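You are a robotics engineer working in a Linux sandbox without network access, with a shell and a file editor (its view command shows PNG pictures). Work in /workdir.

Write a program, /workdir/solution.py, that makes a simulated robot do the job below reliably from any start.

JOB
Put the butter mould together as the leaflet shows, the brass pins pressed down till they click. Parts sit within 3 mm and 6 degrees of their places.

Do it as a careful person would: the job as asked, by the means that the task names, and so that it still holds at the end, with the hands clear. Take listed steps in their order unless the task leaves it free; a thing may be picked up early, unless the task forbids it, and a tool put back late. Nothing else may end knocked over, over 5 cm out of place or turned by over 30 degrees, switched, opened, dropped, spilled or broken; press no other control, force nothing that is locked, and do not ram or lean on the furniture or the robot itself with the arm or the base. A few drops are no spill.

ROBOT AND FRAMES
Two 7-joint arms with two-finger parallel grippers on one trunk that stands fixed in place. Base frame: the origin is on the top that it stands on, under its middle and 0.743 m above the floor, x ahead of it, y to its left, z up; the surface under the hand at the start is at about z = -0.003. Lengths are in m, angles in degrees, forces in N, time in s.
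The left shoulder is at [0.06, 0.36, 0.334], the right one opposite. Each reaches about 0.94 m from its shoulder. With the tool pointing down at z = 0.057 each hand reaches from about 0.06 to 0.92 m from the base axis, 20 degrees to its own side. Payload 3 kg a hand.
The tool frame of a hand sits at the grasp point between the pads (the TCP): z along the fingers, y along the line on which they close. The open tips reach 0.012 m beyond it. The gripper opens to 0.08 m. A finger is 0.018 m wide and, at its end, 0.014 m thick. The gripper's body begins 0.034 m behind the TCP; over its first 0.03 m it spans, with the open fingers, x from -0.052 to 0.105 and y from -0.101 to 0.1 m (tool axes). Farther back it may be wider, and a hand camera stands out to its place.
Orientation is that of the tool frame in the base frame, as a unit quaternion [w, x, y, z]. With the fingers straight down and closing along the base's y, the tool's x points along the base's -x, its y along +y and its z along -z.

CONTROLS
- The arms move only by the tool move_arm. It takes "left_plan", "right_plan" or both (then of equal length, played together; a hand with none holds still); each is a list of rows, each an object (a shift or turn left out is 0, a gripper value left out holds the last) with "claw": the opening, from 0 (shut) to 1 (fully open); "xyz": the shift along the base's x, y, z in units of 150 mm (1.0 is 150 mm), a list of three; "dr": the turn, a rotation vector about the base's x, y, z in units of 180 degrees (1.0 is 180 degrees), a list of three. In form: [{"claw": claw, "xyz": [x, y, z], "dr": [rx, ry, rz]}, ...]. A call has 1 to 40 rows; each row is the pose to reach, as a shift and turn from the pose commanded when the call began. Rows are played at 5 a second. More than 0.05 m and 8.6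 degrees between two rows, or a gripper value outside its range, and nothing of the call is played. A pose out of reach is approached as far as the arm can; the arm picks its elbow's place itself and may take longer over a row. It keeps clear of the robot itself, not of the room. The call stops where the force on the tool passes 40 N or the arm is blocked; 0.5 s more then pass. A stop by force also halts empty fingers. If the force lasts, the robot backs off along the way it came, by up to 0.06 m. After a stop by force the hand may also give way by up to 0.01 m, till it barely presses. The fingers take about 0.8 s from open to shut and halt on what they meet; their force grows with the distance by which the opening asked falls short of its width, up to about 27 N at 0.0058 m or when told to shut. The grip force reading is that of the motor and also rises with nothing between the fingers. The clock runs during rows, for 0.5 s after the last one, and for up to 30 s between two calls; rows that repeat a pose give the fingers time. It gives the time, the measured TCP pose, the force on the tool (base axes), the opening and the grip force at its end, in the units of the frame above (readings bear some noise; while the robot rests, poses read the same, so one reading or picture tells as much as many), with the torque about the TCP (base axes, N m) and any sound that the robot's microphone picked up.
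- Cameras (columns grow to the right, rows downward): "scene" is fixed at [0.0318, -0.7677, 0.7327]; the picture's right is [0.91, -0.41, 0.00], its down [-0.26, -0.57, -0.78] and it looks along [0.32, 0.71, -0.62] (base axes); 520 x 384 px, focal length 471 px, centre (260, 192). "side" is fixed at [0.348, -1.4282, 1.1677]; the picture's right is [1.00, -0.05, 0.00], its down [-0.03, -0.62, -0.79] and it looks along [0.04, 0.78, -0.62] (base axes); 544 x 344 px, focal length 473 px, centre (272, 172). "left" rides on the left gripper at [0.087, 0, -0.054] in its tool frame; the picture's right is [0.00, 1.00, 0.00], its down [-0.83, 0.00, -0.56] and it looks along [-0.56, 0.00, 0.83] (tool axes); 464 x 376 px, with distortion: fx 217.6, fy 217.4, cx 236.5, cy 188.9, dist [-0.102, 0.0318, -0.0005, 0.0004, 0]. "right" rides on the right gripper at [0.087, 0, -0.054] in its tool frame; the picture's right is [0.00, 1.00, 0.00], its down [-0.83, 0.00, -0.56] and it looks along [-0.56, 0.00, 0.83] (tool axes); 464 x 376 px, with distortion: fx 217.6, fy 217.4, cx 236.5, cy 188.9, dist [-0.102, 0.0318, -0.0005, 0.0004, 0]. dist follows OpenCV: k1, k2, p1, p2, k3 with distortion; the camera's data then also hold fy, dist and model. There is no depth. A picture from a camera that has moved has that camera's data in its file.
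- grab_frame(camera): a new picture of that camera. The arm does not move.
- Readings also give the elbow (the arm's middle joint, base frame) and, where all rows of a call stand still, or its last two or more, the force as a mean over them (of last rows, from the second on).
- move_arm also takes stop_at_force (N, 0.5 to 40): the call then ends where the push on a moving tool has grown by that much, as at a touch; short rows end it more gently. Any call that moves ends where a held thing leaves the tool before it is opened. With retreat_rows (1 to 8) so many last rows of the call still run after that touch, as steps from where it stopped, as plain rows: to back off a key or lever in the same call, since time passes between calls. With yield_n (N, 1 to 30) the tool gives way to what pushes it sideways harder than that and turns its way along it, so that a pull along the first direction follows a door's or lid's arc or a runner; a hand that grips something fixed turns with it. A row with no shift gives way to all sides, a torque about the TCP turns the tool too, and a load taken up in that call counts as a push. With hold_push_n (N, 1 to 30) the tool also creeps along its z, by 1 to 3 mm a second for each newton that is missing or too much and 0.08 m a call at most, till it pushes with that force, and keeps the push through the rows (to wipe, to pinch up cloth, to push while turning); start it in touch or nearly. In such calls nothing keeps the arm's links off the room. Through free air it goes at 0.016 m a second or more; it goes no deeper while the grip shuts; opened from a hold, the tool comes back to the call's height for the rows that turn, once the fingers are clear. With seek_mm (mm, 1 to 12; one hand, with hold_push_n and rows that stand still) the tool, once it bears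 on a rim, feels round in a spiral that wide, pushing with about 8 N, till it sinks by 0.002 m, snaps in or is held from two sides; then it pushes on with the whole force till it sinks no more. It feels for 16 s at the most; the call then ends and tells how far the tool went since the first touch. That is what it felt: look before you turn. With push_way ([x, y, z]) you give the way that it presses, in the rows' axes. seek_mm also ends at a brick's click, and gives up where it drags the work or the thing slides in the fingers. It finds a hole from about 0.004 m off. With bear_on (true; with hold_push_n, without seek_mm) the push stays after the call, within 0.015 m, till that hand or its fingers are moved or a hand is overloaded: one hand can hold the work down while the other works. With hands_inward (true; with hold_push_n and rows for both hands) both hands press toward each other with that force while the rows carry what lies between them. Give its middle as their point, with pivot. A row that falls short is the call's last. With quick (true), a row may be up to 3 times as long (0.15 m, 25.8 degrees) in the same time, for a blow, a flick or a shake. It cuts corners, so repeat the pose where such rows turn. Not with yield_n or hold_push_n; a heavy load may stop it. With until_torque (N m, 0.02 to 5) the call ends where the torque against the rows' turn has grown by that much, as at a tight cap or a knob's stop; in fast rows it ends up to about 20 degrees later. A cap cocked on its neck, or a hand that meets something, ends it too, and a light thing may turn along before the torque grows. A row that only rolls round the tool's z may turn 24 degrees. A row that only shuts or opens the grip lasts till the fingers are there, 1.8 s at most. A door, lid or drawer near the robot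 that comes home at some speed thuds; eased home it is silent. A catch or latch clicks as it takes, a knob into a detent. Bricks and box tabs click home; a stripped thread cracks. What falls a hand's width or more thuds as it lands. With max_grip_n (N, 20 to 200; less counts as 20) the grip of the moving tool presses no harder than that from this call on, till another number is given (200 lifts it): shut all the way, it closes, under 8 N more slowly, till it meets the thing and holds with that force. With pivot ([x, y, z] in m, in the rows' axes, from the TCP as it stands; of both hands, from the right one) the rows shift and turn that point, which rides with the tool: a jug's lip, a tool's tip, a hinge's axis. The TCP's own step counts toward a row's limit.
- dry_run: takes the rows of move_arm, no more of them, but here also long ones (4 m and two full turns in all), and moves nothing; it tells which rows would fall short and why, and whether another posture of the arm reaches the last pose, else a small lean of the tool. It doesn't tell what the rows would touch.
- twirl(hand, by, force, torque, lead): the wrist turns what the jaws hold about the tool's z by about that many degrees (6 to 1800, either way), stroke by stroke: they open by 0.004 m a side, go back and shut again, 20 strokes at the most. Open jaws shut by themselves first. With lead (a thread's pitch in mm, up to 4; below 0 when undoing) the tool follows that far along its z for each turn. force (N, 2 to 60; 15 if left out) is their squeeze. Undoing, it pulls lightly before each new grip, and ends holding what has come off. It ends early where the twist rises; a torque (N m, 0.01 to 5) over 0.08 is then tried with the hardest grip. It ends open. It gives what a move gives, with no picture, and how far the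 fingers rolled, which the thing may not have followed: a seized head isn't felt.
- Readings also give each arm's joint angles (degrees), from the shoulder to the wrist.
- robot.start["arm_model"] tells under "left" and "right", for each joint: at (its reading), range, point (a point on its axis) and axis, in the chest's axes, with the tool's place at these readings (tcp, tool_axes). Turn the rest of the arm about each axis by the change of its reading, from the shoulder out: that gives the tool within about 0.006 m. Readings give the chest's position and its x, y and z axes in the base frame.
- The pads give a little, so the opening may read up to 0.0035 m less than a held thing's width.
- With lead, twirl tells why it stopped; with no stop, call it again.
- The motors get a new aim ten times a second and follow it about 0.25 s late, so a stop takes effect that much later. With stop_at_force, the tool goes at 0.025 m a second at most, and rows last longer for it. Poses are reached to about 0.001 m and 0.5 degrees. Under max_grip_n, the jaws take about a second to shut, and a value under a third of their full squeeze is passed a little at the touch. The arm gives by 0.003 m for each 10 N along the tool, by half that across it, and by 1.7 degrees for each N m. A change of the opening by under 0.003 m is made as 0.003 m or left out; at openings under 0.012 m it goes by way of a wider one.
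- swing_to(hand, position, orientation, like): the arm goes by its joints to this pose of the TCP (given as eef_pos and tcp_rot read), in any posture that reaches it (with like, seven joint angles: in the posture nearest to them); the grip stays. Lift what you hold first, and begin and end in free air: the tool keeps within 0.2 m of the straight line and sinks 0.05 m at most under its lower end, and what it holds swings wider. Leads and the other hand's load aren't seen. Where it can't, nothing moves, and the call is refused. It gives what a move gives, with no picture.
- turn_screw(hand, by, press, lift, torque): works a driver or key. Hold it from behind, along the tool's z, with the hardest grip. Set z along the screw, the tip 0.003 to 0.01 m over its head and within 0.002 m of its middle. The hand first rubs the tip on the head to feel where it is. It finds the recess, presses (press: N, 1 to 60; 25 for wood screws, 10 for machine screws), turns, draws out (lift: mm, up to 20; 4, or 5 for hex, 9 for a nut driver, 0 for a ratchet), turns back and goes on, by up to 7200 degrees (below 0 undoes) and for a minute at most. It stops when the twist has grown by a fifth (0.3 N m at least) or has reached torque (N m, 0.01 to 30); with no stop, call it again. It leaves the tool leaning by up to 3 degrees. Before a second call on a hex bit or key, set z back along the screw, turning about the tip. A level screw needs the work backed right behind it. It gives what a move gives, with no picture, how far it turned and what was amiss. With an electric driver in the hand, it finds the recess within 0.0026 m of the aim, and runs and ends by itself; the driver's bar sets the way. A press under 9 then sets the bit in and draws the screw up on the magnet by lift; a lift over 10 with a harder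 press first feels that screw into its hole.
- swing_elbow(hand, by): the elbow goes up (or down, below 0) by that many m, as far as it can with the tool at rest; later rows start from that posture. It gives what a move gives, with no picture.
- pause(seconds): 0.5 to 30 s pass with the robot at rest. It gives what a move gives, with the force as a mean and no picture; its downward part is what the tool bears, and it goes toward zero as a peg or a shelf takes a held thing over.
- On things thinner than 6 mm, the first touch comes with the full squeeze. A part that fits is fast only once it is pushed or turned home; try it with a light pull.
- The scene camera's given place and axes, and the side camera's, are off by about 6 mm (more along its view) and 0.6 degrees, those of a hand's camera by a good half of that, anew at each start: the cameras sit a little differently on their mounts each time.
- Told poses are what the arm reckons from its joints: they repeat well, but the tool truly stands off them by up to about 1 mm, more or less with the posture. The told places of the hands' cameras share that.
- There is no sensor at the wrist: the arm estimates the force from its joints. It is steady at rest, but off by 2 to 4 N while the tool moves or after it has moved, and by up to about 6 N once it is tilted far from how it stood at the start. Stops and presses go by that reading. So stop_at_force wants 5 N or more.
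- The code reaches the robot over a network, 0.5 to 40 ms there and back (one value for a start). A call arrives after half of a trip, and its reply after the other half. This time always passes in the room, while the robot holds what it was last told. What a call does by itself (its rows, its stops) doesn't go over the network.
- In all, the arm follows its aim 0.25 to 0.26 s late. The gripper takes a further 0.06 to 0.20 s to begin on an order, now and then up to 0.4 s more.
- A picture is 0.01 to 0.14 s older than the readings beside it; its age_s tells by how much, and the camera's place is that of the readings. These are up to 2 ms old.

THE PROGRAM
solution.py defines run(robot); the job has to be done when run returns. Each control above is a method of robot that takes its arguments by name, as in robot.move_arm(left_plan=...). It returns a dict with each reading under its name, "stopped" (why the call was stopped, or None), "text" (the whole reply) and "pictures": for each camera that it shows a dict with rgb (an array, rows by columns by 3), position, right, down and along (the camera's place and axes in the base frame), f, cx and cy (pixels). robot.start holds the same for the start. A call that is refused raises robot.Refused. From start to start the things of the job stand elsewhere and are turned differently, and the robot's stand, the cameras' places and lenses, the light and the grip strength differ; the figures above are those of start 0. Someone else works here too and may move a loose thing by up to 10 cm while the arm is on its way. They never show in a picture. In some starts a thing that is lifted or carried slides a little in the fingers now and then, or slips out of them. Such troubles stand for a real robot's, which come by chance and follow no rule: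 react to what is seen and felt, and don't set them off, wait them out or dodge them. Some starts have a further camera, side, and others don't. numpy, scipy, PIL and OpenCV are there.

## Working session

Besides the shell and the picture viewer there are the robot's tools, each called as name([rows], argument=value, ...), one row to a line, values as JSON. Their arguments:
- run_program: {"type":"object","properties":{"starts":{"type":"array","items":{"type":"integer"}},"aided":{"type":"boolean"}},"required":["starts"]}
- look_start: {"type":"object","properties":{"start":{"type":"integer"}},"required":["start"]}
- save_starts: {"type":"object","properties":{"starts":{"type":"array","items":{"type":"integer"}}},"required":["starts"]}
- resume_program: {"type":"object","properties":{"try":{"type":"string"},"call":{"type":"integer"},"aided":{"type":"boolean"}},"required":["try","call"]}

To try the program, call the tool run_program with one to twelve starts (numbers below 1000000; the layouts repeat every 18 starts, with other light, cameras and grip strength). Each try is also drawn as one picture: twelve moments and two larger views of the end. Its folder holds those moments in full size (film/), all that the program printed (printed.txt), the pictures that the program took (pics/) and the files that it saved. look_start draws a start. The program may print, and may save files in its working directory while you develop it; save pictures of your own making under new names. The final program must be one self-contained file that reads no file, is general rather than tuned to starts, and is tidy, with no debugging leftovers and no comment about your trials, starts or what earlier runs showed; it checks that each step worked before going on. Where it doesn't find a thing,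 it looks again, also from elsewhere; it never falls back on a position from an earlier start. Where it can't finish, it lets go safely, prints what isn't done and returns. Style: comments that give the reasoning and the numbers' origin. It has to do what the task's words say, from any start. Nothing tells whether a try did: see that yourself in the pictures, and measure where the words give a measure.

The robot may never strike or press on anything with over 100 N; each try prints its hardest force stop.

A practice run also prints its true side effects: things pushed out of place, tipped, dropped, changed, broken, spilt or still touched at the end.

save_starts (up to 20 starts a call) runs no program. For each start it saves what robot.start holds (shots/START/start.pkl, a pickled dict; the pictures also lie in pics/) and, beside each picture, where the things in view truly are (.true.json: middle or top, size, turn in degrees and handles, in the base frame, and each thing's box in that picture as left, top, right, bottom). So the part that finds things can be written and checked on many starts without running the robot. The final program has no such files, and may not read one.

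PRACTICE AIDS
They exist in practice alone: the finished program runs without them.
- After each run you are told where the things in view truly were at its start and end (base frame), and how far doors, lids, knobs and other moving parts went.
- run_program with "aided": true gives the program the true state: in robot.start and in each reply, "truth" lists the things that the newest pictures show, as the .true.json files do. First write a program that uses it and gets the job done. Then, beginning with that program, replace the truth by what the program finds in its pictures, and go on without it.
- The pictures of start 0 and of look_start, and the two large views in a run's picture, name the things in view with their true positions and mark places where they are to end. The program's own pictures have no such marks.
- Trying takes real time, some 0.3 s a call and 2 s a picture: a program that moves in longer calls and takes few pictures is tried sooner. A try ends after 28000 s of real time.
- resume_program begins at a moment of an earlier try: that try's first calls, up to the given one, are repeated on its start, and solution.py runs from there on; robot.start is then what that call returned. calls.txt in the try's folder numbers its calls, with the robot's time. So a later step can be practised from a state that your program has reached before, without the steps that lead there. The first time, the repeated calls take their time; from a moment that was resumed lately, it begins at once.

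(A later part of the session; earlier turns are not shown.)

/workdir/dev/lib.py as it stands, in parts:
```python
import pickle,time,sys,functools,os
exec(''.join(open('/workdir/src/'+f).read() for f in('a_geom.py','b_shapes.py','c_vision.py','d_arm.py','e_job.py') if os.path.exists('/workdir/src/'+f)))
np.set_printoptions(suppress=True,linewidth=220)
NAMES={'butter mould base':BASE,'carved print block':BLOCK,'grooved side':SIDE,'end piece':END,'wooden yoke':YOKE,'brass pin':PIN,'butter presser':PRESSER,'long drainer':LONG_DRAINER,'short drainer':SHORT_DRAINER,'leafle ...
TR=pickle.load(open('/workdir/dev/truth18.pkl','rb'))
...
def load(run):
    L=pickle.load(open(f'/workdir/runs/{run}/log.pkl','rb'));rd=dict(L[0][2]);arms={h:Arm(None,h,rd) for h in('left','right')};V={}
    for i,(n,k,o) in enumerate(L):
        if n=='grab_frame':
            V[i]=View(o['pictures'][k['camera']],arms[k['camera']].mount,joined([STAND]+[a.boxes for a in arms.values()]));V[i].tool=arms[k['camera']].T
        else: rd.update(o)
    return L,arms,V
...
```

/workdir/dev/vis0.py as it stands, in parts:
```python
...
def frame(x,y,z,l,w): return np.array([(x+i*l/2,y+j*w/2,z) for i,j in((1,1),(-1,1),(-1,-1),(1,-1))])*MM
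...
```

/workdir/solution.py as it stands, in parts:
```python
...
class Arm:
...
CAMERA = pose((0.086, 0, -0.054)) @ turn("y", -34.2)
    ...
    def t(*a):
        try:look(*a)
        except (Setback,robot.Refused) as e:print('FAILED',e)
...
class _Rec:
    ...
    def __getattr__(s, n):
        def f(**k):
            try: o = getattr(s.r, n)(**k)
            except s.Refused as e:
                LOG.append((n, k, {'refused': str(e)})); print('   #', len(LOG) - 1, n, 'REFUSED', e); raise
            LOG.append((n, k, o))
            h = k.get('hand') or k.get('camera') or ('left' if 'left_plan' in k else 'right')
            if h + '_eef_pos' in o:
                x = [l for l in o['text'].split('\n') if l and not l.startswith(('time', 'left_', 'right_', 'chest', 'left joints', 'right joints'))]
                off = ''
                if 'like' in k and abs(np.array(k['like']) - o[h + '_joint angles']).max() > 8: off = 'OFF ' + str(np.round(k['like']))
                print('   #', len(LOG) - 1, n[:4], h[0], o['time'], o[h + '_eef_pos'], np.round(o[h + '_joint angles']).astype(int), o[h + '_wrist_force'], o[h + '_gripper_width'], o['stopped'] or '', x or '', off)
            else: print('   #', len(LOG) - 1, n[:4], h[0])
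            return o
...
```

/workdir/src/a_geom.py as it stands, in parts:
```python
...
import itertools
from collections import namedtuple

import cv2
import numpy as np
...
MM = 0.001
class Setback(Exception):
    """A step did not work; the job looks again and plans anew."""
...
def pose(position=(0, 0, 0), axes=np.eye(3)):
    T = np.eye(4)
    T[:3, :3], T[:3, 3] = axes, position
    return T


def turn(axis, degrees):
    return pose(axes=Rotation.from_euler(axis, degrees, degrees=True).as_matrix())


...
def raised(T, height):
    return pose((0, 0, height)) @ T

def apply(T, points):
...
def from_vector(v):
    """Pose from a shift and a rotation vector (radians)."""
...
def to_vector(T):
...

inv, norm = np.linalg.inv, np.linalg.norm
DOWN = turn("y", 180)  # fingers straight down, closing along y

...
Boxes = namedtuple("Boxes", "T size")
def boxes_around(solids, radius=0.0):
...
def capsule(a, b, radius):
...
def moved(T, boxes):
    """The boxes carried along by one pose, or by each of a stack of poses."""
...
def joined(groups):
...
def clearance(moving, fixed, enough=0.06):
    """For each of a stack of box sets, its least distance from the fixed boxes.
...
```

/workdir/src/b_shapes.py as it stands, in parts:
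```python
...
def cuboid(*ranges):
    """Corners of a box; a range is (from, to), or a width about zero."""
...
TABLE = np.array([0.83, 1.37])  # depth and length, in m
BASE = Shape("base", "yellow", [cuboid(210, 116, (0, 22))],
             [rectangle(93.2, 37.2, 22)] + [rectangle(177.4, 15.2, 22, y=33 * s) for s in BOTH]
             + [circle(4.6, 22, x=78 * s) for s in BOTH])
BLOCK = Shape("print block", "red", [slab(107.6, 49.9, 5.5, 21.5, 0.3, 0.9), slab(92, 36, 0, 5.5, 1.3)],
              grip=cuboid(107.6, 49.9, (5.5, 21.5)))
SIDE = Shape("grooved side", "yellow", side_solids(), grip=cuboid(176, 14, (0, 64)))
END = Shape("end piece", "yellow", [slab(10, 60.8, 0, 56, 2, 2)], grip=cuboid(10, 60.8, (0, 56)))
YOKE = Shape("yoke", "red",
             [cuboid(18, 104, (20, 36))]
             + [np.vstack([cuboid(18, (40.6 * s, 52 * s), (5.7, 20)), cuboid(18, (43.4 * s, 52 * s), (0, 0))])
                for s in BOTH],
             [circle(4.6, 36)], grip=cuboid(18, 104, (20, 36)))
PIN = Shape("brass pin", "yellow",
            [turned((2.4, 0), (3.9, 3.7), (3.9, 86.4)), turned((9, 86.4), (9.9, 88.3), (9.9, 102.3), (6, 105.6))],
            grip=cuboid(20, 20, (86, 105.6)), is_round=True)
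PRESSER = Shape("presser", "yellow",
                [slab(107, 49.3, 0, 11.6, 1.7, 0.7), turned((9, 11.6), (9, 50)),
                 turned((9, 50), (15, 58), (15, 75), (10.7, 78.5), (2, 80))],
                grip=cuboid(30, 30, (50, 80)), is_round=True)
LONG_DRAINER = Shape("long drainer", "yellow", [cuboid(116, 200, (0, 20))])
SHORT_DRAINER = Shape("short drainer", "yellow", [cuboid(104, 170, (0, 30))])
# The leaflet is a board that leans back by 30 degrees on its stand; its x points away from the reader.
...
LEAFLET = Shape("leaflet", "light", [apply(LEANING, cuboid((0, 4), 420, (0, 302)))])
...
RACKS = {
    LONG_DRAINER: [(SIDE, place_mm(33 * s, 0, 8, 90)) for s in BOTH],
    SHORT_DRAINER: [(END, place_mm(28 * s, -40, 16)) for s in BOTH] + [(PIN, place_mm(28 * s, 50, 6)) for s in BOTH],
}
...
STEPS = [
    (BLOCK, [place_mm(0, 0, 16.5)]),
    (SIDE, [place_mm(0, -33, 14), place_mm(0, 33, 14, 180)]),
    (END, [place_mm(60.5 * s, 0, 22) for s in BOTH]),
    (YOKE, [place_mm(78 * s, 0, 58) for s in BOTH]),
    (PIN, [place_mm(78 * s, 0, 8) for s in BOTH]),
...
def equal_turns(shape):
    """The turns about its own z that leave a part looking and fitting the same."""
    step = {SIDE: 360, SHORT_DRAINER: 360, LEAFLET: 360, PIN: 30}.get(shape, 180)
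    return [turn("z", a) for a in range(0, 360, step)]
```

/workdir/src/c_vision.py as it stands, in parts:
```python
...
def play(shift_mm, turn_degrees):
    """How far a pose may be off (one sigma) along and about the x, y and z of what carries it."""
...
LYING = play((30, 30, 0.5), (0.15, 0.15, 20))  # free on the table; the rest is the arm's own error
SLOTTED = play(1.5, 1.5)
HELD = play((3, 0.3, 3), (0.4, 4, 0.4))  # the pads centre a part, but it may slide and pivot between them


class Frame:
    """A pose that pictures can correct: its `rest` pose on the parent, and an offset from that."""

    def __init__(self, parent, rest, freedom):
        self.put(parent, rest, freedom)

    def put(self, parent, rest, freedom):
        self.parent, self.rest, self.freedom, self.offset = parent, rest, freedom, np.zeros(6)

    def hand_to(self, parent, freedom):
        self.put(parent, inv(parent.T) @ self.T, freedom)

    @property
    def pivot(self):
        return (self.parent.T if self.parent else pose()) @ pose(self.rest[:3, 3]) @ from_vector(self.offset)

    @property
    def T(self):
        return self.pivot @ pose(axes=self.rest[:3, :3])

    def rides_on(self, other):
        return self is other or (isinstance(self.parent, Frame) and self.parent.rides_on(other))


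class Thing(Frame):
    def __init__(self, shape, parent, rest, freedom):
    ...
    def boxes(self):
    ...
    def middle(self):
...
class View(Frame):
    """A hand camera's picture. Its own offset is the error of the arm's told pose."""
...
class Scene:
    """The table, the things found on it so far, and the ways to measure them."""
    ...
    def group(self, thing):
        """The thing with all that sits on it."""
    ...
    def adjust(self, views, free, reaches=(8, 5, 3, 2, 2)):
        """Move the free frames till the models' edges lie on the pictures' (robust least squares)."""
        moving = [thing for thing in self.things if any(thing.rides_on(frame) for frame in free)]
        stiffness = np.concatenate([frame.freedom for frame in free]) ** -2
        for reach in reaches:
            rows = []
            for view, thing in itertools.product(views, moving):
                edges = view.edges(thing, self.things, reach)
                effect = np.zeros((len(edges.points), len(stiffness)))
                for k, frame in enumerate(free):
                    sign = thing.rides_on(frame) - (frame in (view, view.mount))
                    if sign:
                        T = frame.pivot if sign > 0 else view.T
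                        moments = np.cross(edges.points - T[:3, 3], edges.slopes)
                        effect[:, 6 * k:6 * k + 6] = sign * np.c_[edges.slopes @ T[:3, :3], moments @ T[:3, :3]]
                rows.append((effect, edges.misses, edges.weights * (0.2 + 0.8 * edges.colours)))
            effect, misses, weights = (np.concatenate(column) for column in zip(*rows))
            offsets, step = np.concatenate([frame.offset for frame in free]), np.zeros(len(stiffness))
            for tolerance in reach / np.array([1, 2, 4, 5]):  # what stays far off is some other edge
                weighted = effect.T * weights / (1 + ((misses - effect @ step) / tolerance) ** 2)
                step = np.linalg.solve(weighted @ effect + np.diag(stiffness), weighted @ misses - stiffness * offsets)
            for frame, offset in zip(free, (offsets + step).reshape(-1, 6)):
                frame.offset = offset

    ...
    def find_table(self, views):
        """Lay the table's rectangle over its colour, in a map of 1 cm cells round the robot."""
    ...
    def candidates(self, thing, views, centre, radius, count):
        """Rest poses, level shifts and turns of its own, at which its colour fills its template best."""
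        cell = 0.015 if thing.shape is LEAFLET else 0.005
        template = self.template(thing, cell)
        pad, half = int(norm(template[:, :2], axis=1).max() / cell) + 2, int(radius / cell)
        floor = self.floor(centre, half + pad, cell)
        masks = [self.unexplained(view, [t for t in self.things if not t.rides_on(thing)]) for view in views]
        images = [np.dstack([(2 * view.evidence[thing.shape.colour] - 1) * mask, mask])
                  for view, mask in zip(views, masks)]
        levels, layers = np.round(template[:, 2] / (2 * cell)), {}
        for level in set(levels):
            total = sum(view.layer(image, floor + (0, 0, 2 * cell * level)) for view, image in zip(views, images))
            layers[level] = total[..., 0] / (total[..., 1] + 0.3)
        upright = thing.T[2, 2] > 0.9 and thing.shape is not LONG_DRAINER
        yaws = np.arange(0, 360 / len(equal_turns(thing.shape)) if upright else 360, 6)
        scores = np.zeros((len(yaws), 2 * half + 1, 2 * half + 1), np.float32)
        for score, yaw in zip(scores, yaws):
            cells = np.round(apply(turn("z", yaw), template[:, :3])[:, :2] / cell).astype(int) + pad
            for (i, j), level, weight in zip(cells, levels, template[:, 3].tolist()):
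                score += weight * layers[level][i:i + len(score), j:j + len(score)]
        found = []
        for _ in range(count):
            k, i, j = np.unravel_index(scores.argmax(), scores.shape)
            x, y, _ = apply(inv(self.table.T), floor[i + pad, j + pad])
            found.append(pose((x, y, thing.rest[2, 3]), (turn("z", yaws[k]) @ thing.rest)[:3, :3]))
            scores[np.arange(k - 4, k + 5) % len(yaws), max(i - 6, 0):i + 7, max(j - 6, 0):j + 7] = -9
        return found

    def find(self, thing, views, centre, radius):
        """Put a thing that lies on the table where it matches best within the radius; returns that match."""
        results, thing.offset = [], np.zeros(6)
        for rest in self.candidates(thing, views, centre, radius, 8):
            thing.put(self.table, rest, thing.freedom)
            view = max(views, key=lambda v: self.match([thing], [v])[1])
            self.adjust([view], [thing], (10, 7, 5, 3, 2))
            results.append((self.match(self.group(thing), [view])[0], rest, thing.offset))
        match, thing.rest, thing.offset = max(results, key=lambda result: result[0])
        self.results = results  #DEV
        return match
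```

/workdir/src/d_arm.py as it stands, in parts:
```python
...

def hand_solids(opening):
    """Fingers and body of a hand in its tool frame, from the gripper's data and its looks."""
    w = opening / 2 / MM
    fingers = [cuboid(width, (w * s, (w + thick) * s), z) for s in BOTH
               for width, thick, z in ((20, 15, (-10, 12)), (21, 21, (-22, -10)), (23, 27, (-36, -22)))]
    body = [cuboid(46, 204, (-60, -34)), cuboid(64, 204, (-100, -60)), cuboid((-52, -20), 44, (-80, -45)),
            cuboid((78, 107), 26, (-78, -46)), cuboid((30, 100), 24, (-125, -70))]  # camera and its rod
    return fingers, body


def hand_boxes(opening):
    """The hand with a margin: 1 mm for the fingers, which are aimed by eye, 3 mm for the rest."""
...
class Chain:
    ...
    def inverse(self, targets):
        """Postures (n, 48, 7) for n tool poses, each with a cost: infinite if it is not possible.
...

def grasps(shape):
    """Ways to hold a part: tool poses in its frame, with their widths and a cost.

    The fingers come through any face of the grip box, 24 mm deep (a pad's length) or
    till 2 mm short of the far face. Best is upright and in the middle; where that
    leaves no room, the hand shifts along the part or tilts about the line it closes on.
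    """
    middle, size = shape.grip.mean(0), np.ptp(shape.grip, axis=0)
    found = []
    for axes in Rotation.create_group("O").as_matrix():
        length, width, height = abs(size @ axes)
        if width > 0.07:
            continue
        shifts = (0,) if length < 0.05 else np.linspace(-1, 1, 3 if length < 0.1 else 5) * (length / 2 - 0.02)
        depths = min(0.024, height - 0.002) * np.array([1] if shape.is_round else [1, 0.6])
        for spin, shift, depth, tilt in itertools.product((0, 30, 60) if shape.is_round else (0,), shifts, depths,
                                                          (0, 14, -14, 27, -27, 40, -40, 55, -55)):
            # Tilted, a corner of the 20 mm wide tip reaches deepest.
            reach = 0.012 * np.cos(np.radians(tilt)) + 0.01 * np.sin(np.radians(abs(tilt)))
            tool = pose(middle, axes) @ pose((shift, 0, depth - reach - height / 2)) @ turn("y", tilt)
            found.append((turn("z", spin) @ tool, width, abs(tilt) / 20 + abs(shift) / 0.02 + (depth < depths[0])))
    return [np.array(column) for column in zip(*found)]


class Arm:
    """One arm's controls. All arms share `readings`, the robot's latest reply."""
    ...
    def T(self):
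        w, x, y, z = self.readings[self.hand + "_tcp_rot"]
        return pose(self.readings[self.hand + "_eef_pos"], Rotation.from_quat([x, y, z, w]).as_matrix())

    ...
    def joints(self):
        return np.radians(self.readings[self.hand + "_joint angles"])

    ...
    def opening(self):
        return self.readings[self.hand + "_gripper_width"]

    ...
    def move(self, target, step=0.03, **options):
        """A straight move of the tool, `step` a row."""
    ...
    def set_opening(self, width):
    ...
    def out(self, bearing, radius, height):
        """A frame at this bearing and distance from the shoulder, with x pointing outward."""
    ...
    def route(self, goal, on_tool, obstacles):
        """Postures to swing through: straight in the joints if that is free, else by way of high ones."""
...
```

View /workdir/dev/a.png

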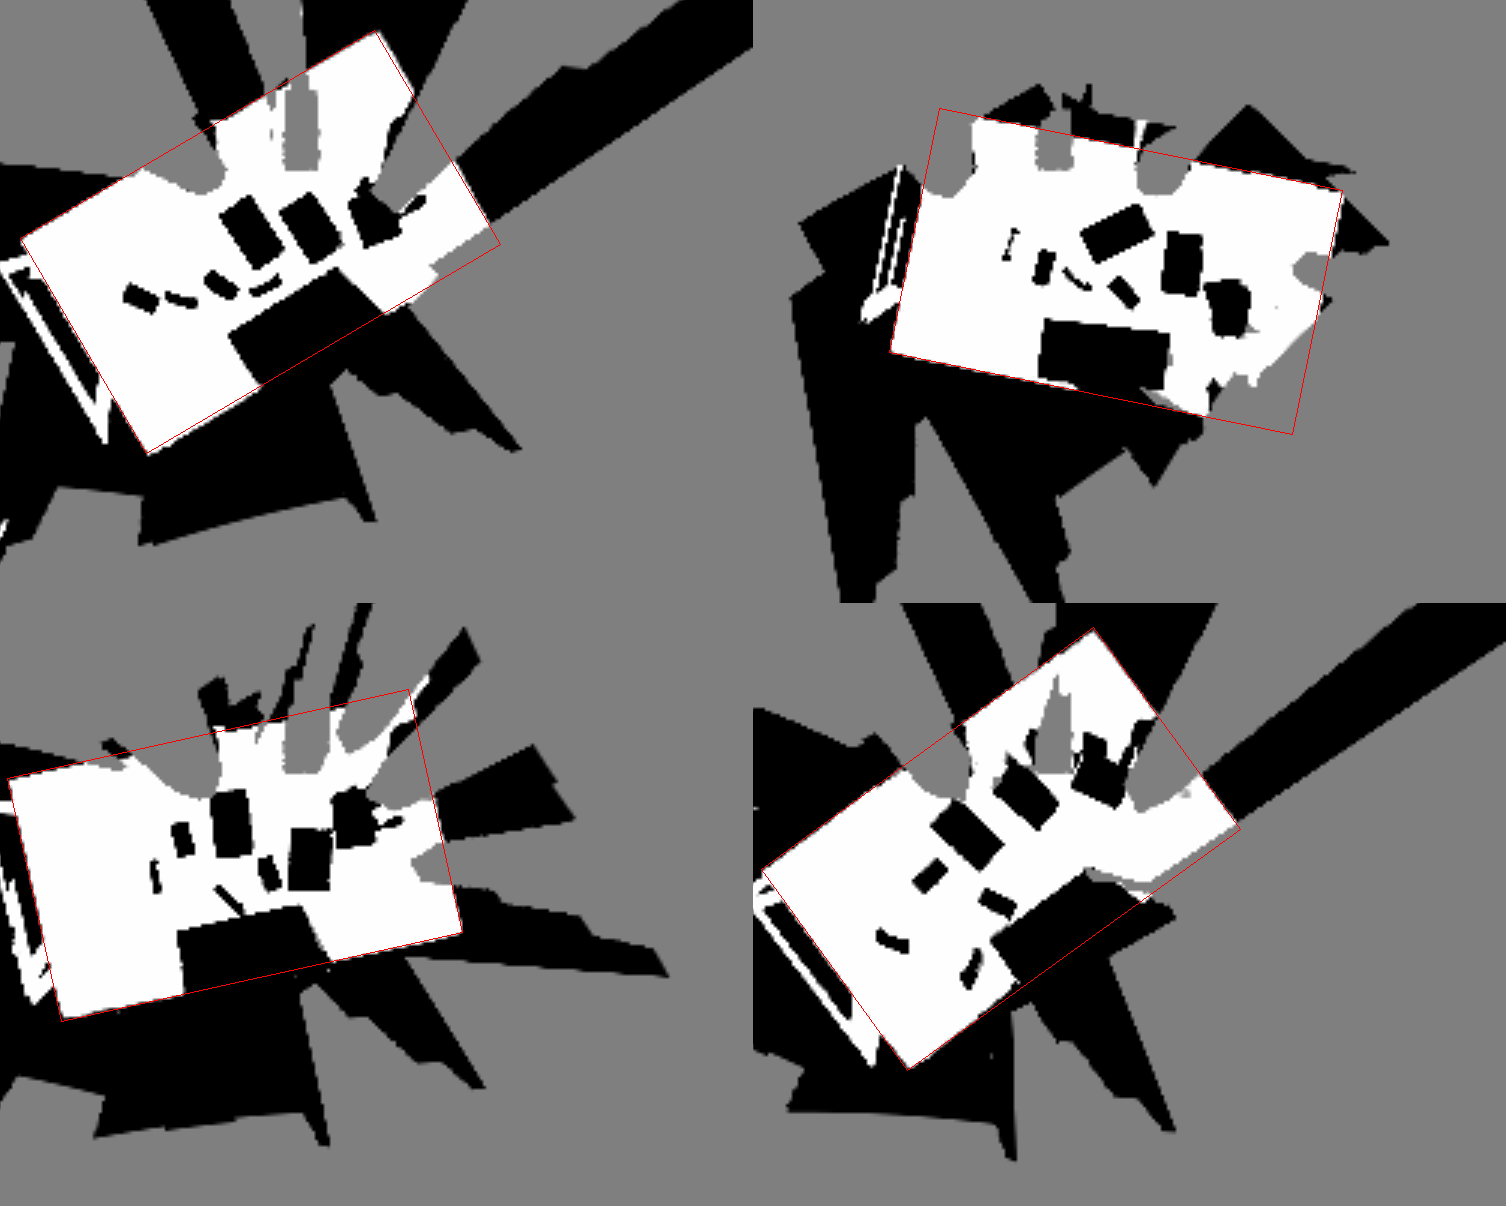

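```bash
cd /workdir; cat > dev/ed.py <<'E'
class Ed:
    def __init__(s,f): s.f='/workdir/src/'+f; s.s=open(s.f).read()
    def __enter__(s): return s
    def __exit__(s,e,*a):
        if e is None: open(s.f,'w').write(s.s)
    def r(s,a,b):
        assert s.s.count(a)==1,(s.s.count(a),a); s.s=s.s.replace(a,b)
    def span(s,a,b,new):
        assert s.s.count(a)==1,(s.s.count(a),a); i=s.s.index(a);j=s.s.index(b,i) if b else len(s.s); s.s=s.s[:i]+new+s.s[j:]
E
cd dev; python - <<'E'
from ed import Ed
with Ed('a_geom.py') as e:
    e.r("from collections import namedtuple\n","from collections import namedtuple\nfrom functools import cache\n")
    e.r("inv, norm = np.linalg.inv, np.linalg.norm\n",'''def differs(A, B, distance, degrees):
    gap = to_vector(inv(A) @ B)
    return norm(gap[:3]) > distance or norm(gap[3:]) > np.radians(degrees)


inv, norm = np.linalg.inv, np.linalg.norm
''')
with Ed('b_shapes.py') as e:
    e.r('''    return [turn("z", a) for a in range(0, 360, step)]
''','''    return [turn("z", a) for a in range(0, 360, step)]


@cache
def resting_poses(shape):
    """The distinct ways a part can rest on a level top at the origin, upright first."""
    hull = ConvexHull(shape.corners)
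    found = [pose()]
    for plane in np.unique(hull.equations.round(5), axis=0):
        T = pose(axes=Rotation.align_vectors([(0, 0, -1)], [plane[:3]])[0].as_matrix()) @ pose(-shape.middle)
        height = -apply(T, shape.corners)[:, 2].min()
        under_middle = shape.middle + height * plane[:3]
        stands = (hull.equations @ np.r_[under_middle, 1]).max() < 0.02 * MM
        # Sides tell their two faces apart; all other parts are alike in mirror image.
        if stands and all(norm(apply(E, T[2, :3]) - old[2, :3]) > 0.3 for old in found for E in equal_turns(shape)):
            found.append(raised(T, height))
    return found
''')
    e.r("        # Sides tell their two faces apart; all other parts are alike in mirror image.\n","")
with Ed('c_vision.py') as e:
    e.r('''        stiffness = np.concatenate([frame.freedom for frame in free]) ** -2
''','''        stiffness = np.concatenate([frame.freedom for frame in free]) ** -2
        # What lies loose has no place to be drawn back to; there the stiffness only damps the steps.
        anchor = stiffness * np.concatenate([frame.freedom < play(20, 15) for frame in free])
''')
    e.r("weighted @ misses - stiffness * offsets","weighted @ misses - anchor * offsets")
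    e.r("T = frame.pivot if sign > 0 else view.T","T = pose(frame.T[:3, 3], frame.carrier[:3, :3]) if sign > 0 else view.T")
    e.span("    @property\n    def pivot","    def rides_on",'''    @property
    def carrier(self):
        return self.parent.T if self.parent else pose()

    @property
    def local(self):
        return pose(self.rest[:3, 3]) @ from_vector(self.offset) @ pose(axes=self.rest[:3, :3])

    @property
    def T(self):
        return self.carrier @ self.local

''')
    e.r('''        yaws = np.arange(0, 360 / len(equal_turns(thing.shape)) if upright else 360, 6)
''','''        yaws = np.arange(0, 360 / len(equal_turns(thing.shape)) if upright else 360, 6)
        if thing.shape is LEAFLET:
            yaws = np.arange(-30, 31, 3)  # it faces the table's front
''')
    e.span("    def find(self",None,'''    def overlaps(self, thing):
        others = [other.boxes for other in self.things if not other.rides_on(thing)]
        return bool(others) and clearance(moved(thing.T[None], thing.shape.boxes), joined(others))[0] < -8 * MM

    def best_of(self, thing, starts, views, reaches):
        """Fit from each (rest, offset) in the picture that shows most of it, and keep the best match."""
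        results = []
        for thing.rest, thing.offset in starts:
            view = max(views, key=lambda v: self.match([thing], [v])[1])
            self.adjust([view], [thing], reaches)
            match = self.match(self.group(thing), [view])[0] * (thing.parent is not self.table or not self.overlaps(thing))
            results.append((match, thing.rest, thing.offset))
        match, thing.rest, thing.offset = max(results, key=lambda result: result[0])
        self.results = results  #DEV
        return match

    def find(self, thing, views, centre, radius):
        """Put a thing that lies on the table where it matches best within the radius; returns that match."""
        thing.offset = np.zeros(6)
        starts = [(rest, thing.offset) for rest in self.candidates(thing, views, centre, radius, 8)]
        return self.best_of(thing, starts, views, (10, 7, 5, 3, 2))

    def track(self, thing, view):
        """Measure a thing on the table anew, searching the 10 cm it may have been moved. Is it there?"""
        before, centre = (thing.rest, thing.offset), thing.middle
        match = self.best_of(thing, [before], [view], (10, 7, 5, 3, 2))
        if match < SURE or norm(thing.middle - centre) > 4 * MM:
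            fitted = (thing.rest, thing.offset)
            if self.find(thing, [view], centre, 0.14) < match + 0.05:
                thing.rest, thing.offset = fitted
        match, count = self.match(self.group(thing), [view])
        note('track', thing, match, count)  #DEV
        if match < SEEN or count < 30:
            thing.rest, thing.offset = before
            return False
        return True


''')
    e.r('''HELD = play((3, 0.3, 3), (0.4, 4, 0.4))  # the pads centre a part, but it may slide and pivot between them
''','''HELD = play((3, 0.3, 3), (0.4, 4, 0.4))  # the pads centre a part, but it may slide and pivot between them
HELD_ROUND = play((3, 0.3, 3), 4)
SEEN, SURE = 0.45, 0.75  # values of Scene.match: a right pose gives 0.55 to 0.95
''')
with Ed('d_arm.py') as e:
    e.r("def grasps(shape):","@cache\ndef grasps(shape):")
    e.r("def hand_solids(opening):",'''CAMERA = pose((0.087, 0, -0.054)) @ turn("y", -34)  # a hand camera in its tool frame, looking along z
# The foot and the leaning pole of the stand between the arms.
STAND = joined([boxes_around([cuboid(110, 110, (0, 60)), cuboid((-110, 70), 56, (60, 115))], 5 * MM),
                capsule(np.array([0, 0, 0.11]), (-0.12, 0, 0.9), 0.03)])


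def hand_solids(opening):''')
E
cd ..; cat > src/e_job.py <<'E'
# ---------------------------------------------------------------------------
# The job
# ---------------------------------------------------------------------------

HOVER = 0.12  # straight moves begin this far over a grip or seat: more than a pin's length
SPARE = 0.016  # the fingers open this much wider than the part
TOUCH = 8  # N; twice the error of the force reading
DETOUR = 5  # setting a part down to grip it anew costs as much as the most awkward direct grasp
# In the table's frame: its top, and the walls' beams 2 cm behind it and 8 cm to its left.
ROOM = boxes_around([cuboid(3000, 3000, (-100, 0)), cuboid((435, 900), 3000, (0, 2000)),
                     cuboid(3000, (765, 1200), (0, 2000))])

# One carry: who takes which part how, and where on which support it goes; postures are those at HOVER.
Carry = namedtuple("Carry", "cost arm part grasp width start support spot end")


class Job:
    def __init__(self, robot):
        self.robot, readings = robot, dict(robot.start)
        self.arms = self.left, self.right = [Arm(robot, hand, readings) for hand in ("left", "right")]
        self.scene = Scene()
        self.room = None  # boxes in the table's frame, once that is found
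        self.base = None
        self.doubtful = []  # things that have to be looked for before going on
        self.seated = []

    # -- getting about ------------------------------------------------------

    def other(self, arm):
        return self.left if arm is self.right else self.right

    def load(self, arm):
        return next((thing for thing in self.scene.things if thing.parent is arm), None)

    def on_tool(self, arm):
        part = self.load(arm)
        return joined([hand_boxes(arm.opening)] + ([moved(part.local, part.shape.boxes)] if part else []))

    def obstacles(self, arm, other_links=None):
        """All that the arm could hit. Of the other arm, which can make way, maybe only the first links."""
        T, size = self.other(arm).boxes
        groups = [STAND, Boxes(T[:other_links], size[:other_links] + (0, 0, 0, 0.01))]
        groups += [thing.boxes for thing in self.scene.things if thing.parent is not arm]
        return joined(groups + ([moved(self.scene.table.T, self.room)] if self.room else []))

    def choose(self, arm, targets, penalty, obstacles):
        """The cost and posture of the best of these tool poses; 4 cm of room are wanted."""
        q, cost = arm.chain.best(np.array(targets))
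        possible = np.isfinite(cost)
        room = arm.chain.room(q[possible], self.on_tool(arm), obstacles)
        cost[possible] += np.where(room > 0, 150 * np.maximum(0.04 - room, 0), np.inf)
        cost[possible] += abs(q[possible] - arm.joints).max(1) / 4
        return (cost + penalty).min(), q[(cost + penalty).argmin()]

    def swing(self, arm, goal):
        arm.parked = False
        for q in arm.route(goal, self.on_tool(arm), self.obstacles(arm)):
            arm.swing(q)

    def park(self, arm, keep_clear=()):
        """Hold the hand high, away from the table's middle."""
        places = itertools.product(range(-120, 121, 10), ((0.33, 0.55), (0.45, 0.55), (0.4, 0.7), (0.55, 0.45)))
        targets = np.array([arm.out(bearing, *place) @ DOWN for bearing, place in places])
        away = norm((targets - self.scene.table.T)[:, :2, 3], axis=1)
        cost, q = self.choose(arm, targets, 15 * np.maximum(0.6 - away, 0), joined([self.obstacles(arm), *keep_clear]))
        if np.isinf(cost):
            raise Setback(f"the {arm.hand} arm cannot make way")
        self.swing(arm, q)
        arm.parked = True

    def travel(self, arm, goal):
        """Swing to a posture, after the other arm has made way."""
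        other, wanted = self.other(arm), arm.chain.boxes(goal, self.on_tool(arm))
        if not other.parked or clearance(wanted, Boxes(*(column[2:] for column in other.boxes))) < 0.05:
            self.park(other, [Boxes(wanted.T[0], wanted.size + (0, 0, 0, 0.025))])
        self.swing(arm, goal)

    # -- looking ------------------------------------------------------------

    def picture(self, arm):
        arm.readings.update(self.robot.pause(seconds=0.5))  # pictures lag the readings, so come to rest first
        picture = self.robot.grab_frame(camera=arm.hand)["pictures"][arm.hand]
        return View(picture, arm.mount, joined([STAND, self.left.boxes, self.right.boxes]))

    def look_at(self, point, distance, arms, slant=0, heading=None):
        """A picture of the point by the best placed of the arms; the heading counts from its bearing."""
        ways = np.array(list(itertools.product(range(-180, 180, 15), (0, 12, 24, 36, 48), (1, 1.25))))
        penalty = abs(ways[:, 1] - slant) / 15 + 4 * (ways[:, 2] - 1)
        if heading is not None:
            penalty += abs((ways[:, 0] - heading + 180) % 360 - 180) / 30
        options = []
        for arm in arms:
            targets = [pose(point) @ turn("z", arm.bearing(point) + yaw) @ turn("y", -lean) @ DOWN
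                       @ pose((0, 0, -distance * farther)) @ inv(CAMERA) for yaw, lean, farther in ways]
            options.append((*self.choose(arm, targets, penalty, self.obstacles(arm, 2)), arm))
        cost, q, arm = min(options, key=lambda option: option[0])
        if np.isinf(cost):
            return []
        self.travel(arm, q)
        return [self.picture(arm)]

    def overview(self, heading=None):
        """Four pictures along the table; from 0.42 m each shows about 0.8 x 0.5 m."""
        stations = ((self.right, -0.45), (self.right, -0.1), (self.left, 0.4), (self.left, 0.1))
        views = []
        for arm, y in stations:
            point = apply(self.scene.table.T, (0, y, 0))
            views += self.look_at(point, 0.42, [arm], 0, heading) or self.look_at(point, 0.42, self.arms, 0, heading)
        return views

    def survey(self, attempt):
        """Find the table and all things, and calibrate the cameras on them."""
        scene, right = self.scene, self.right
        for arm in self.arms:
            arm.move(raised(arm.T, max(0.42 - arm.T[2, 3], 0)))  # well above the leaflet
        views = [self.picture(arm) for arm in self.arms]
        # Till the walls are known only the right arm swings, drawn in over the table.
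        bearing = np.clip(right.bearing(right.T[:3, 3]), -40, 40)
        for heading in np.array([90, 35, -30]) + 10 * attempt:
            targets = [right.out(bearing, 0.36, 0.45) @ turn("z", heading - bearing) @ turn("y", 10) @ DOWN]
            cost, q = self.choose(right, targets, 0, self.obstacles(right))
            if np.isfinite(cost):
                self.swing(right, q)
                views.append(self.picture(right))
        scene.things = []
        fill = scene.find_table(views)
        note('table', fill, to_vector(scene.table.T))  #DEV
        if fill < 0.15:
            raise Setback("the table was not found")
        centre = scene.table.T[:3, 3]

        def discover(shape, freedom, enough):
            thing = Thing(shape, scene.table, pose(), freedom)
            scene.things += [thing] + [Thing(part, thing, slot, SLOTTED) for part, slot in RACKS.get(shape, ())]
            match = scene.find(thing, views, centre, TABLE[1] / 2)
            note('discover', thing, match, np.round([r[0] for r in scene.results], 2))  #DEV
            if match < enough:
                raise Setback(f"the {shape.name} was not found")
            thing.freedom = LYING
            return thing

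        # Till the things are known, keep above the tallest of them, the pins.
        self.room = joined([ROOM, boxes_around([cuboid(*TABLE / MM, (0, 115))])])
        leaflet = discover(LEAFLET, LYING + play((0, 0, 2), 0), 0.3)
        views += self.overview(None if attempt == 0 else 120 * attempt)
        scene.find_table(views)
        scene.find(leaflet, views, leaflet.middle, 0.1)
        note('table', to_vector(scene.table.T))  #DEV
        self.base = discover(BASE, LYING + play((0, 0, 10), 0), SURE)
        for arm, heading in itertools.product(self.arms, (-70, 70)):
            views += self.look_at(self.base.middle, 0.27, [arm], 24, heading)
        unknowns = [scene.table, self.left.mount, self.right.mount]
        scene.adjust(views, unknowns + [self.base], (12, 8, 5, 3, 2))
        scene.adjust(views, [leaflet], (12, 8, 5, 3))
        for shape in (LONG_DRAINER, SHORT_DRAINER, PRESSER, BLOCK, YOKE, YOKE):
            discover(shape, LYING, SEEN)
        scene.things.remove(leaflet)  # its model is too rough to calibrate on
        scene.adjust(views[5:], unknowns + scene.things + views[5:], (5, 3, 2, 2))
        scene.things.append(leaflet)
        self.room = ROOM
        note('calibrated', *unknowns, *scene.things)  #DEV

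    def observe(self, arm, wanted):
        """Take a picture; measure the arm's load and the wanted thing, and notice what was moved."""
        scene, view, part = self.scene, self.picture(arm), self.load(arm)
        if part:
            self.check_grip(arm)
            slides = itertools.product((0, -6, 6, -12, 12), (0, 7), (0, -8, 8))
            starts = [(part.rest, part.offset + play((x, 0, z), (0, pitch, 0))) for x, z, pitch in slides]
            match = scene.best_of(part, starts, [view], (14, 9, 5, 3, 2))
            note('held', part, match, scene.results[0][0])  #DEV
        found = wanted is scene.table or scene.track(wanted, view)
        for thing in scene.things:
            if thing.parent is scene.table and thing is not wanted and thing.shape is not LEAFLET:
                match, count = scene.match(scene.group(thing), [view])
                if count > 50 and match < 0.3:
                    scene.track(thing, view)
        if not found:
            self.doubtful.append(wanted)
            raise Setback(f"the {wanted.shape.name} is not where it was")
        return view

    def seek(self, thing):
        """Look for a thing that is gone from its place, from several sides, then all over the table."""
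        scene, centre, views = self.scene, thing.middle * (1, 1, 0), []
        arms = [arm for arm in self.arms if not self.load(arm)]
        before = (thing.rest, thing.offset)
        for heading in (-60, 60, 180, None):
            views += self.look_at(centre, 0.33, arms, 12, heading) if heading else self.overview()
            results = []
            for rest in resting_poses(thing.shape) if thing.shape.grip is not None else [pose()]:
                thing.put(scene.table, rest, LYING)
                results.append((scene.find(thing, views, centre, 0.22 if heading else 0.8), thing.rest, thing.offset))
            match, thing.rest, thing.offset = max(results, key=lambda result: result[0])
            note('seek', thing, match, np.round([r[0] for r in results], 2))  #DEV
            if match > SEEN:
                return
            thing.rest, thing.offset = before
        raise Setback(f"the {thing.shape.name} was not found")

    # -- planning -----------------------------------------------------------

    def reach(self, arm, shape, T, tools, widths):
        """For a part at T, the cost of each grasp (infinite if not possible) and its posture at HOVER."""
        obstacles = joined([self.obstacles(arm, 2), moved(T, shape.boxes)])
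        targets, lifts = T @ tools, np.array([raised(pose(), height) for height in (0, HOVER / 2, HOVER)])
        costs, postures = np.full(len(tools), np.inf), np.zeros((len(tools), 7))
        from_above = (targets[:, 2, 2] < 0.1) & (abs(targets[:, 2, 1]) < 0.35)
        for width in np.unique(widths.round(4)):
            hand = hand_boxes(min(width + SPARE, 0.08))
            index = np.flatnonzero(from_above & (widths.round(4) == width))
            index = index[clearance(moved(targets[index], hand), obstacles, MM) > 0]
            if not len(index):
                continue
            q, cost = arm.chain.inverse((lifts @ targets[index, None]).reshape(-1, 4, 4))
            q, cost = q.reshape(len(index), 3, -1, 7), cost.reshape(len(index), 3, -1).max(1)
            for _ in range(4):  # the cheapest postures in turn, till one has room
                rows = np.flatnonzero(np.isfinite(cost.min(1)) & np.isinf(costs[index]))
                best = cost[rows].argmin(1)
                room = arm.chain.room(q[rows, :, best].reshape(-1, 7), hand, obstacles).reshape(-1, 3).min(1)
                costs[index[rows]] = np.where(room > 0, cost[rows, best], np.inf)
                postures[index[rows]], cost[rows, best] = q[rows, 2, best], np.inf
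        return costs, postures

    def free_spots(self, part):
        """Poses on the table, well clear of all things and of each other, near the mould."""
        table, shape = self.scene.table, part.shape
        places = np.array([pose((x, y, 0)) for x in np.arange(-0.3, 0.31, 0.03) for y in np.arange(-0.57, 0.58, 0.03)])
        column = boxes_around([cuboid(0, 0, (100, 110))], 0.09)
        others = [thing.boxes for thing in self.scene.things if thing is not part] + [STAND]
        others += [Boxes(*(column_[:1] for column_ in arm.boxes)) for arm in self.arms]
        places = places[clearance(moved(table.T @ places @ pose((0, 0, -0.1)), column), joined(others)) > 0]
        # An arm is at its best about 0.5 m from its shoulder.
        unease = sum((norm((table.T @ places)[:, :2, 3] - arm.chain.shoulder[:2], axis=1) - 0.5) ** 2 for arm in self.arms)
        chosen = []
        for place in places[unease.argsort()]:
            if len(chosen) < 5 and all(norm(place - old) > 0.12 for old in chosen):
                chosen.append(place)
        rests = [pose()] if part.T[2, 2] > 0.9 else resting_poses(shape)
        return [place @ turn("z", yaw) @ rest for place in chosen for rest in rests for yaw in range(0, 360, 60)]

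    def plan(self, parts, seats):
        """The cheapest carry of one of the parts to a seat, or to a spot from where that is easy."""
        shape, table = parts[0].shape, self.scene.table
        tools, widths, costs = grasps(shape)
        held = [part for part in parts if part.parent in self.arms]
        if held:  # only the grasp that it has will do for this carry
            part, arm = held[0], held[0].parent
            tools, widths, costs = np.r_[tools, [inv(part.local)]], np.r_[widths, arm.opening], np.r_[costs, 0]
            takes = [(arm, part, np.r_[np.full(len(costs) - 1, np.inf), 0], np.zeros((len(costs), 7)))]
        else:
            takes = [(arm, part, *self.reach(arm, shape, part.T, tools, widths)) for arm in self.arms for part in parts]

        def puts(support, spot):
            return {arm: self.reach(arm, shape, support.T @ spot, tools, widths) for arm in self.arms}

        def carries(support, spot, put, extra):
            for arm, part, take, starts in takes:
                total = costs + take + put[arm][0] + extra
                k = total.argmin()
                yield Carry(total[k], arm, part, tools[k], widths[k], starts[k], support, spot, put[arm][1][k])

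        options, seating = [], {arm: np.inf for arm in self.arms}
        for spot in (seat @ E for seat in seats for E in equal_turns(shape)):
            put = puts(self.base, spot)
            options += carries(self.base, spot, put, 0)
            seating = {arm: np.minimum(seating[arm], put[arm][0]) for arm in self.arms}
        for spot in self.free_spots((held or parts)[0]):
            if min(option.cost for option in options) < DETOUR + 2:
                break
            put = puts(table, spot)
            options += carries(table, spot, put, DETOUR + min((costs + put[a][0] + seating[a]).min() for a in self.arms))
        best = min(options, key=lambda option: option.cost)
        if np.isinf(best.cost):
            raise Setback(f"no way to bring a {shape.name} to its seat")
        note('plan', best.arm.hand, best.part, best.cost, to_vector(inv(DOWN) @ best.grasp), best.support is table, best.spot[:3, 3])  #DEV
        return best

    # -- handling -----------------------------------------------------------

    def check_grip(self, arm):
        """Notice that the load has left the fingers: no part is thinner than 7 mm."""
        part = self.load(arm)
        if part and arm.opening < 0.005:
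            part.hand_to(self.scene.table, LYING)
            part.rest[2, 3] = 0
            self.doubtful.append(part)
            raise Setback(f"the {part.shape.name} slipped out of the fingers")

    def take(self, carry):
        arm, part, scene = carry.arm, carry.part, self.scene
        ground, planned = part if part.parent is scene.table else part.parent, part.T
        self.travel(arm, carry.start)
        opening = min(carry.width + SPARE, 0.08)
        for height in (0.05, 0.03):  # at 0.03 the fingertips are still over the part
            view = self.observe(arm, ground)
            if part is not ground:
                scene.adjust([view], [ground, part], (4, 3, 2))
            note('aim', part, *scene.match([part], [view]))  #DEV
            hand = moved((part.T @ carry.grasp)[None], hand_boxes(opening))
            if differs(planned, part.T, 0.012, 8) or clearance(hand, self.obstacles(arm)) < -2 * MM:
                raise Setback(f"things near the {part.shape.name} have been moved")
            arm.set_opening(opening)
            arm.move(raised(part.T @ carry.grasp, height), 0.015)
        arm.move(part.T @ carry.grasp, 0.005, stop_at_force=TOUCH)
        if differs(arm.T, part.T @ carry.grasp, 3 * MM, 3):
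            raise Setback(f"the fingers met something on the way to the {part.shape.name}")
        arm.set_opening(0)
        if abs(arm.opening - carry.width) > 0.0045:
            arm.set_opening(opening)
            raise Setback(f"the fingers did not close on the {part.shape.name}")
        part.put(arm, inv(carry.grasp), HELD_ROUND if part.shape.is_round else HELD)
        arm.move(raised(arm.T, 0.03), 0.005)  # gently out of its slot
        arm.move(raised(arm.T, HOVER - 0.03), 0.015)
        self.check_grip(arm)

    def put(self, carry):
        arm, part, support, spot = carry.arm, carry.part, carry.support, carry.spot
        planned = support.T
        self.travel(arm, carry.end)

        def over(height):
            return raised(support.T @ spot @ inv(part.local), height)

        heights = np.arange(0.006, HOVER, 0.002)
        rising = moved(np.array([raised(support.T @ spot, h) for h in heights]), part.shape.boxes)
        entry = heights[np.argmax(clearance(rising, self.obstacles(arm)) > 5 * MM)]
        for attempt in range(5):
            self.observe(arm, support)
            if differs(planned, support.T, 0.012, 5):
                raise Setback("the mould has been moved")
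            arm.move(over(entry), 0.015)
            if attempt == 0:
                continue
            if differs(arm.T, over(entry), 0.3 * MM, 0.15):
                arm.move(over(entry))
            reply = arm.move(over(-2.5 * MM), 0.003, stop_at_force=TOUCH)
            self.check_grip(arm)
            short = (arm.T - over(0))[2, 3]
            note('short', short * 1000, part)  #DEV
            if short < (8 if part.shape is PIN and support is self.base else 2) * MM:
                break
            arm.move(raised(arm.T, entry - short), 0.01)
        else:
            raise Setback(f"the {part.shape.name} does not go into its place")
        if part.shape is PIN and support is self.base:
            for _ in range(8):
                if "click" in reply["text"]:
                    break
                reply = arm.move(raised(arm.T, -2 * MM), MM)
                note('press', (arm.T - over(0))[2, 3] * 1000)  #DEV
        self.release(arm, support, spot)
        arm.move(raised(arm.T, 0.06), 0.01)

    def release(self, arm, support, spot):
        self.load(arm).put(support, spot, SLOTTED if support is self.base else LYING)
        arm.set_opening(arm.opening + SPARE)

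    def check_seat(self, carry):
        part = carry.part
        view = self.observe(carry.arm, self.base)
        self.scene.adjust([view], [self.base, part])
        match = self.scene.match([part], [view])[0]
        note('seat', part, match)  #DEV
        self.seated.append(part)

    def rise(self):
        """Bring the hands straight up out of the work."""
        for arm in self.arms:
            missing = self.scene.table.T[2, 3] + 0.2 - arm.T[2, 3]
            if missing > 0.01:
                arm.move(raised(arm.T, min(missing, HOVER)), 0.02)

    def fit_next(self, shape, seats):
        """Seat one more part of this kind, looking and planning anew after each setback."""
        for _ in range(8):
            try:
                while self.doubtful:
                    self.seek(self.doubtful[0])
                    self.doubtful.pop(0)
                parts = [t for t in self.scene.things if t.shape is shape and t not in self.seated]
                taken = [t.rest[:3, 3] for t in self.seated if t.shape is shape]
                carry = self.plan(parts, [s for s in seats if all(norm(s[:3, 3] - p) > 0.01 for p in taken)])
                if not self.load(carry.arm):
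                    self.take(carry)
                self.put(carry)
                if carry.support is self.base:
                    self.check_seat(carry)
                    return True
            except (Setback, self.robot.Refused) as setback:
                print(f"{shape.name}: {setback}")
                note('SETBACK', str(setback))  #DEV
                for arm in self.arms:
                    try:
                        self.check_grip(arm)
                    except Setback as slip:
                        print(slip)
            finally:
                self.rise()
        return False


def run(robot):
    job = Job(robot)
    for attempt in range(3):
        try:
            job.survey(attempt)
            break
        except (Setback, robot.Refused) as setback:
            print(f"survey: {setback}")
    else:
        return
    if SURVEY_ONLY: return  #DEV
    for shape, seats in STEPS:
        for _ in seats:
            if not job.fit_next(shape, seats):
                print("not done:", shape.name)
                return
    print("done")
E
cat > src/z_rec.py <<'E'


# ======== development recorder (not part of the final file) ========
import pickle as _pk, time as _tm, traceback as _tb
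LOG = []; TXT = []; STATE = {}; JOB = []
_NAMES = {'butter mould base':BASE,'carved print block':BLOCK,'grooved side':SIDE,'end piece':END,'wooden yoke':YOKE,'brass pin':PIN,'butter presser':PRESSER,'long drainer':LONG_DRAINER,'short drainer':SHORT_DRAINER,'leaflet':LEAFLET}
_U = np.array([1e3] * 3 + [57.3] * 3)
def _fmt(x):
    if isinstance(x, Thing):
        tr = next((o['truth'] for n, k, o in LOG[::-1] if 'truth' in o and any(_NAMES.get(t['name']) is x.shape for t in o['truth'])), [])
        c = apply(x.T, (x.shape.corners.min(0) + x.shape.corners.max(0)) / 2); yaw = np.degrees(np.arctan2(x.T[1, 0], x.T[0, 0]))
        per = 360 / len(equal_turns(x.shape))
        e = [np.r_[(c - t['centre']) * 1e3, (yaw - t['yaw'] - 90 * (x.shape is LEAFLET) + per / 2) % per - per / 2, t['tilt']] for t in tr if _NAMES.get(t['name']) is x.shape]
        return '<%s off%s%s>' % (x.shape.name.split()[0], _fmt((x.offset * _U).round(1)), ' err' + _fmt(min(e, key=lambda v: norm(v[:3])).round(1)) if e else '')
    if isinstance(x, Frame): return _fmt((x.offset * _U).round(2))
    if isinstance(x, (np.ndarray, list, tuple)): return '[' + ' '.join('%g' % round(float(v), 3) for v in np.ravel(x)) + ']'
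    if isinstance(x, (float, np.floating)): return '%.2f' % x
    return str(x)
def _snap():
    if not JOB: return
    j = JOB[0]; sc = j.scene; key = lambda p: 'table' if p is sc.table else p.hand if isinstance(p, Arm) else sc.things.index(p)
    i = max([i for i, l in enumerate(LOG) if l[0] == 'grab_frame'], default=0)
    STATE[i] = dict(things=[(t.shape.name, key(t.parent), t.rest.copy(), t.offset.copy(), t.freedom, t in j.seated) for t in sc.things], table=(sc.table.rest, sc.table.offset), mounts={a.hand: a.mount.offset for a in j.arms})
def note(*a): TXT.append('%d> ' % (len(LOG) - 1) + ' '.join(_fmt(x) for x in a))
_run = run; _init = Job.__init__
def _i(s, r): _init(s, r); JOB.append(s)
Job.__init__ = _i
class _Rec:
    def __init__(s, r): s.r = r; s.start = r.start; s.Refused = r.Refused; LOG.append(('start', {}, r.start))
    def __getattr__(s, n):
        def f(**k):
            if n != 'pause' and LOG[-1][0] == 'grab_frame': _snap()
            try: o = getattr(s.r, n)(**k)
            except s.Refused as e:
                LOG.append((n, k, {'refused': str(e)})); note('REFUSED', n, e); raise
            LOG.append((n, k, o))
            h = k.get('hand') or k.get('camera') or ('left' if 'left_plan' in k else 'right')
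            x = [l for l in o['text'].split('\n') if l and not l.startswith(('time', 'left_', 'right_', 'chest', 'left joints', 'right joints'))] if n != 'grab_frame' else []
            if h + '_eef_pos' in o and (n != 'pause' or len(x) > 1):
                off = ''
                if 'like' in k and abs(np.array(k['like']) - o[h + '_joint angles']).max() > 8: off = 'OFF ' + _fmt(np.round(k['like']))
                TXT.append('  #%d ' % (len(LOG) - 1) + ' '.join(_fmt(v) for v in (n[:4], h[0], o['time'], np.array(o[h + '_eef_pos']) * 1e3, np.round(o[h + '_joint angles']), o[h + '_wrist_force'], o[h + '_gripper_width'] * 1e3, o['stopped'] or '', ' | '.join(x), off)))
            return o
        return f
def run(robot):
    t0 = _tm.time()
    try: _run(_Rec(robot))
    finally:
        _snap(); print('cpu', round(_tm.process_time()), 'calls', len(LOG), 'pics', sum(l[0] == 'grab_frame' for l in LOG))
        _pk.dump(LOG, open('log.pkl', 'wb')); _pk.dump(STATE, open('state.pkl', 'wb')); open('notes.txt', 'w').write('\n'.join(TXT) + '\n')
E
cat > build.sh <<'E'
#!/bin/bash
# build.sh dev [extra python] | final
cd /workdir/src
if [ "$1" = final ]; then cat a_geom.py b_shapes.py c_vision.py d_arm.py e_job.py | grep -v '#DEV$' > ../solution.py
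else (cat a_geom.py b_shapes.py c_vision.py d_arm.py e_job.py z_rec.py; echo "SURVEY_ONLY=False"; echo "$2") > ../solution.py; fi
python -m py_compile ../solution.py && wc -l ../solution.py
E
chmod +x build.sh; ./build.sh dev; cd dev; echo "note=lambda *a:None" >> lib.py; python - <<'E'
from lib import *
for s in(BLOCK,SIDE,END,YOKE,PIN,PRESSER):print(s.name,len(grasps(s)[0]),[tuple(T[2].round(2).tolist()) for T in resting_poses(s)])
E
```

```text
1361 ../solution.py
print block 864 [(0.0, 0.0, 1.0, 0.0), (1.0, 0.0, 0.0, 0.05), (0.0, 1.0, 0.0, 0.02), (-0.0, 0.0, -1.0, 0.02)]
grooved side 1008 [(0.0, 0.0, 1.0, 0.0), (1.0, 0.0, 0.0, 0.09), (0.0, 1.0, 0.0, 0.01), (-0.0, 0.0, -1.0, 0.06), (0.0, -1.0, 0.0, 0.01), (-1.0, 0.0, 0.0, 0.09)]
end piece 1008 [(0.0, 0.0, 1.0, 0.0), (1.0, 0.0, 0.0, 0.0), (0.0, 1.0, 0.0, 0.03), (-0.0, 0.0, -1.0, 0.06)]
yoke 864 [(0.0, 0.0, 1.0, 0.0), (1.0, 0.0, 0.0, 0.01), (0.0, 1.0, 0.0, 0.05), (-0.0, 0.0, -1.0, 0.04)]
brass pin 648 [(0.0, 0.0, 1.0, 0.0), (0.98, 0.19, 0.07, 0.0), (-0.0, 0.0, -1.0, 0.11)]
presser 648 [(0.0, 0.0, 1.0, 0.0), (0.86, 0.0, -0.51, 0.05), (0.17, 0.03, -0.98, 0.08), (0.0, 0.99, -0.15, 0.03)]
```

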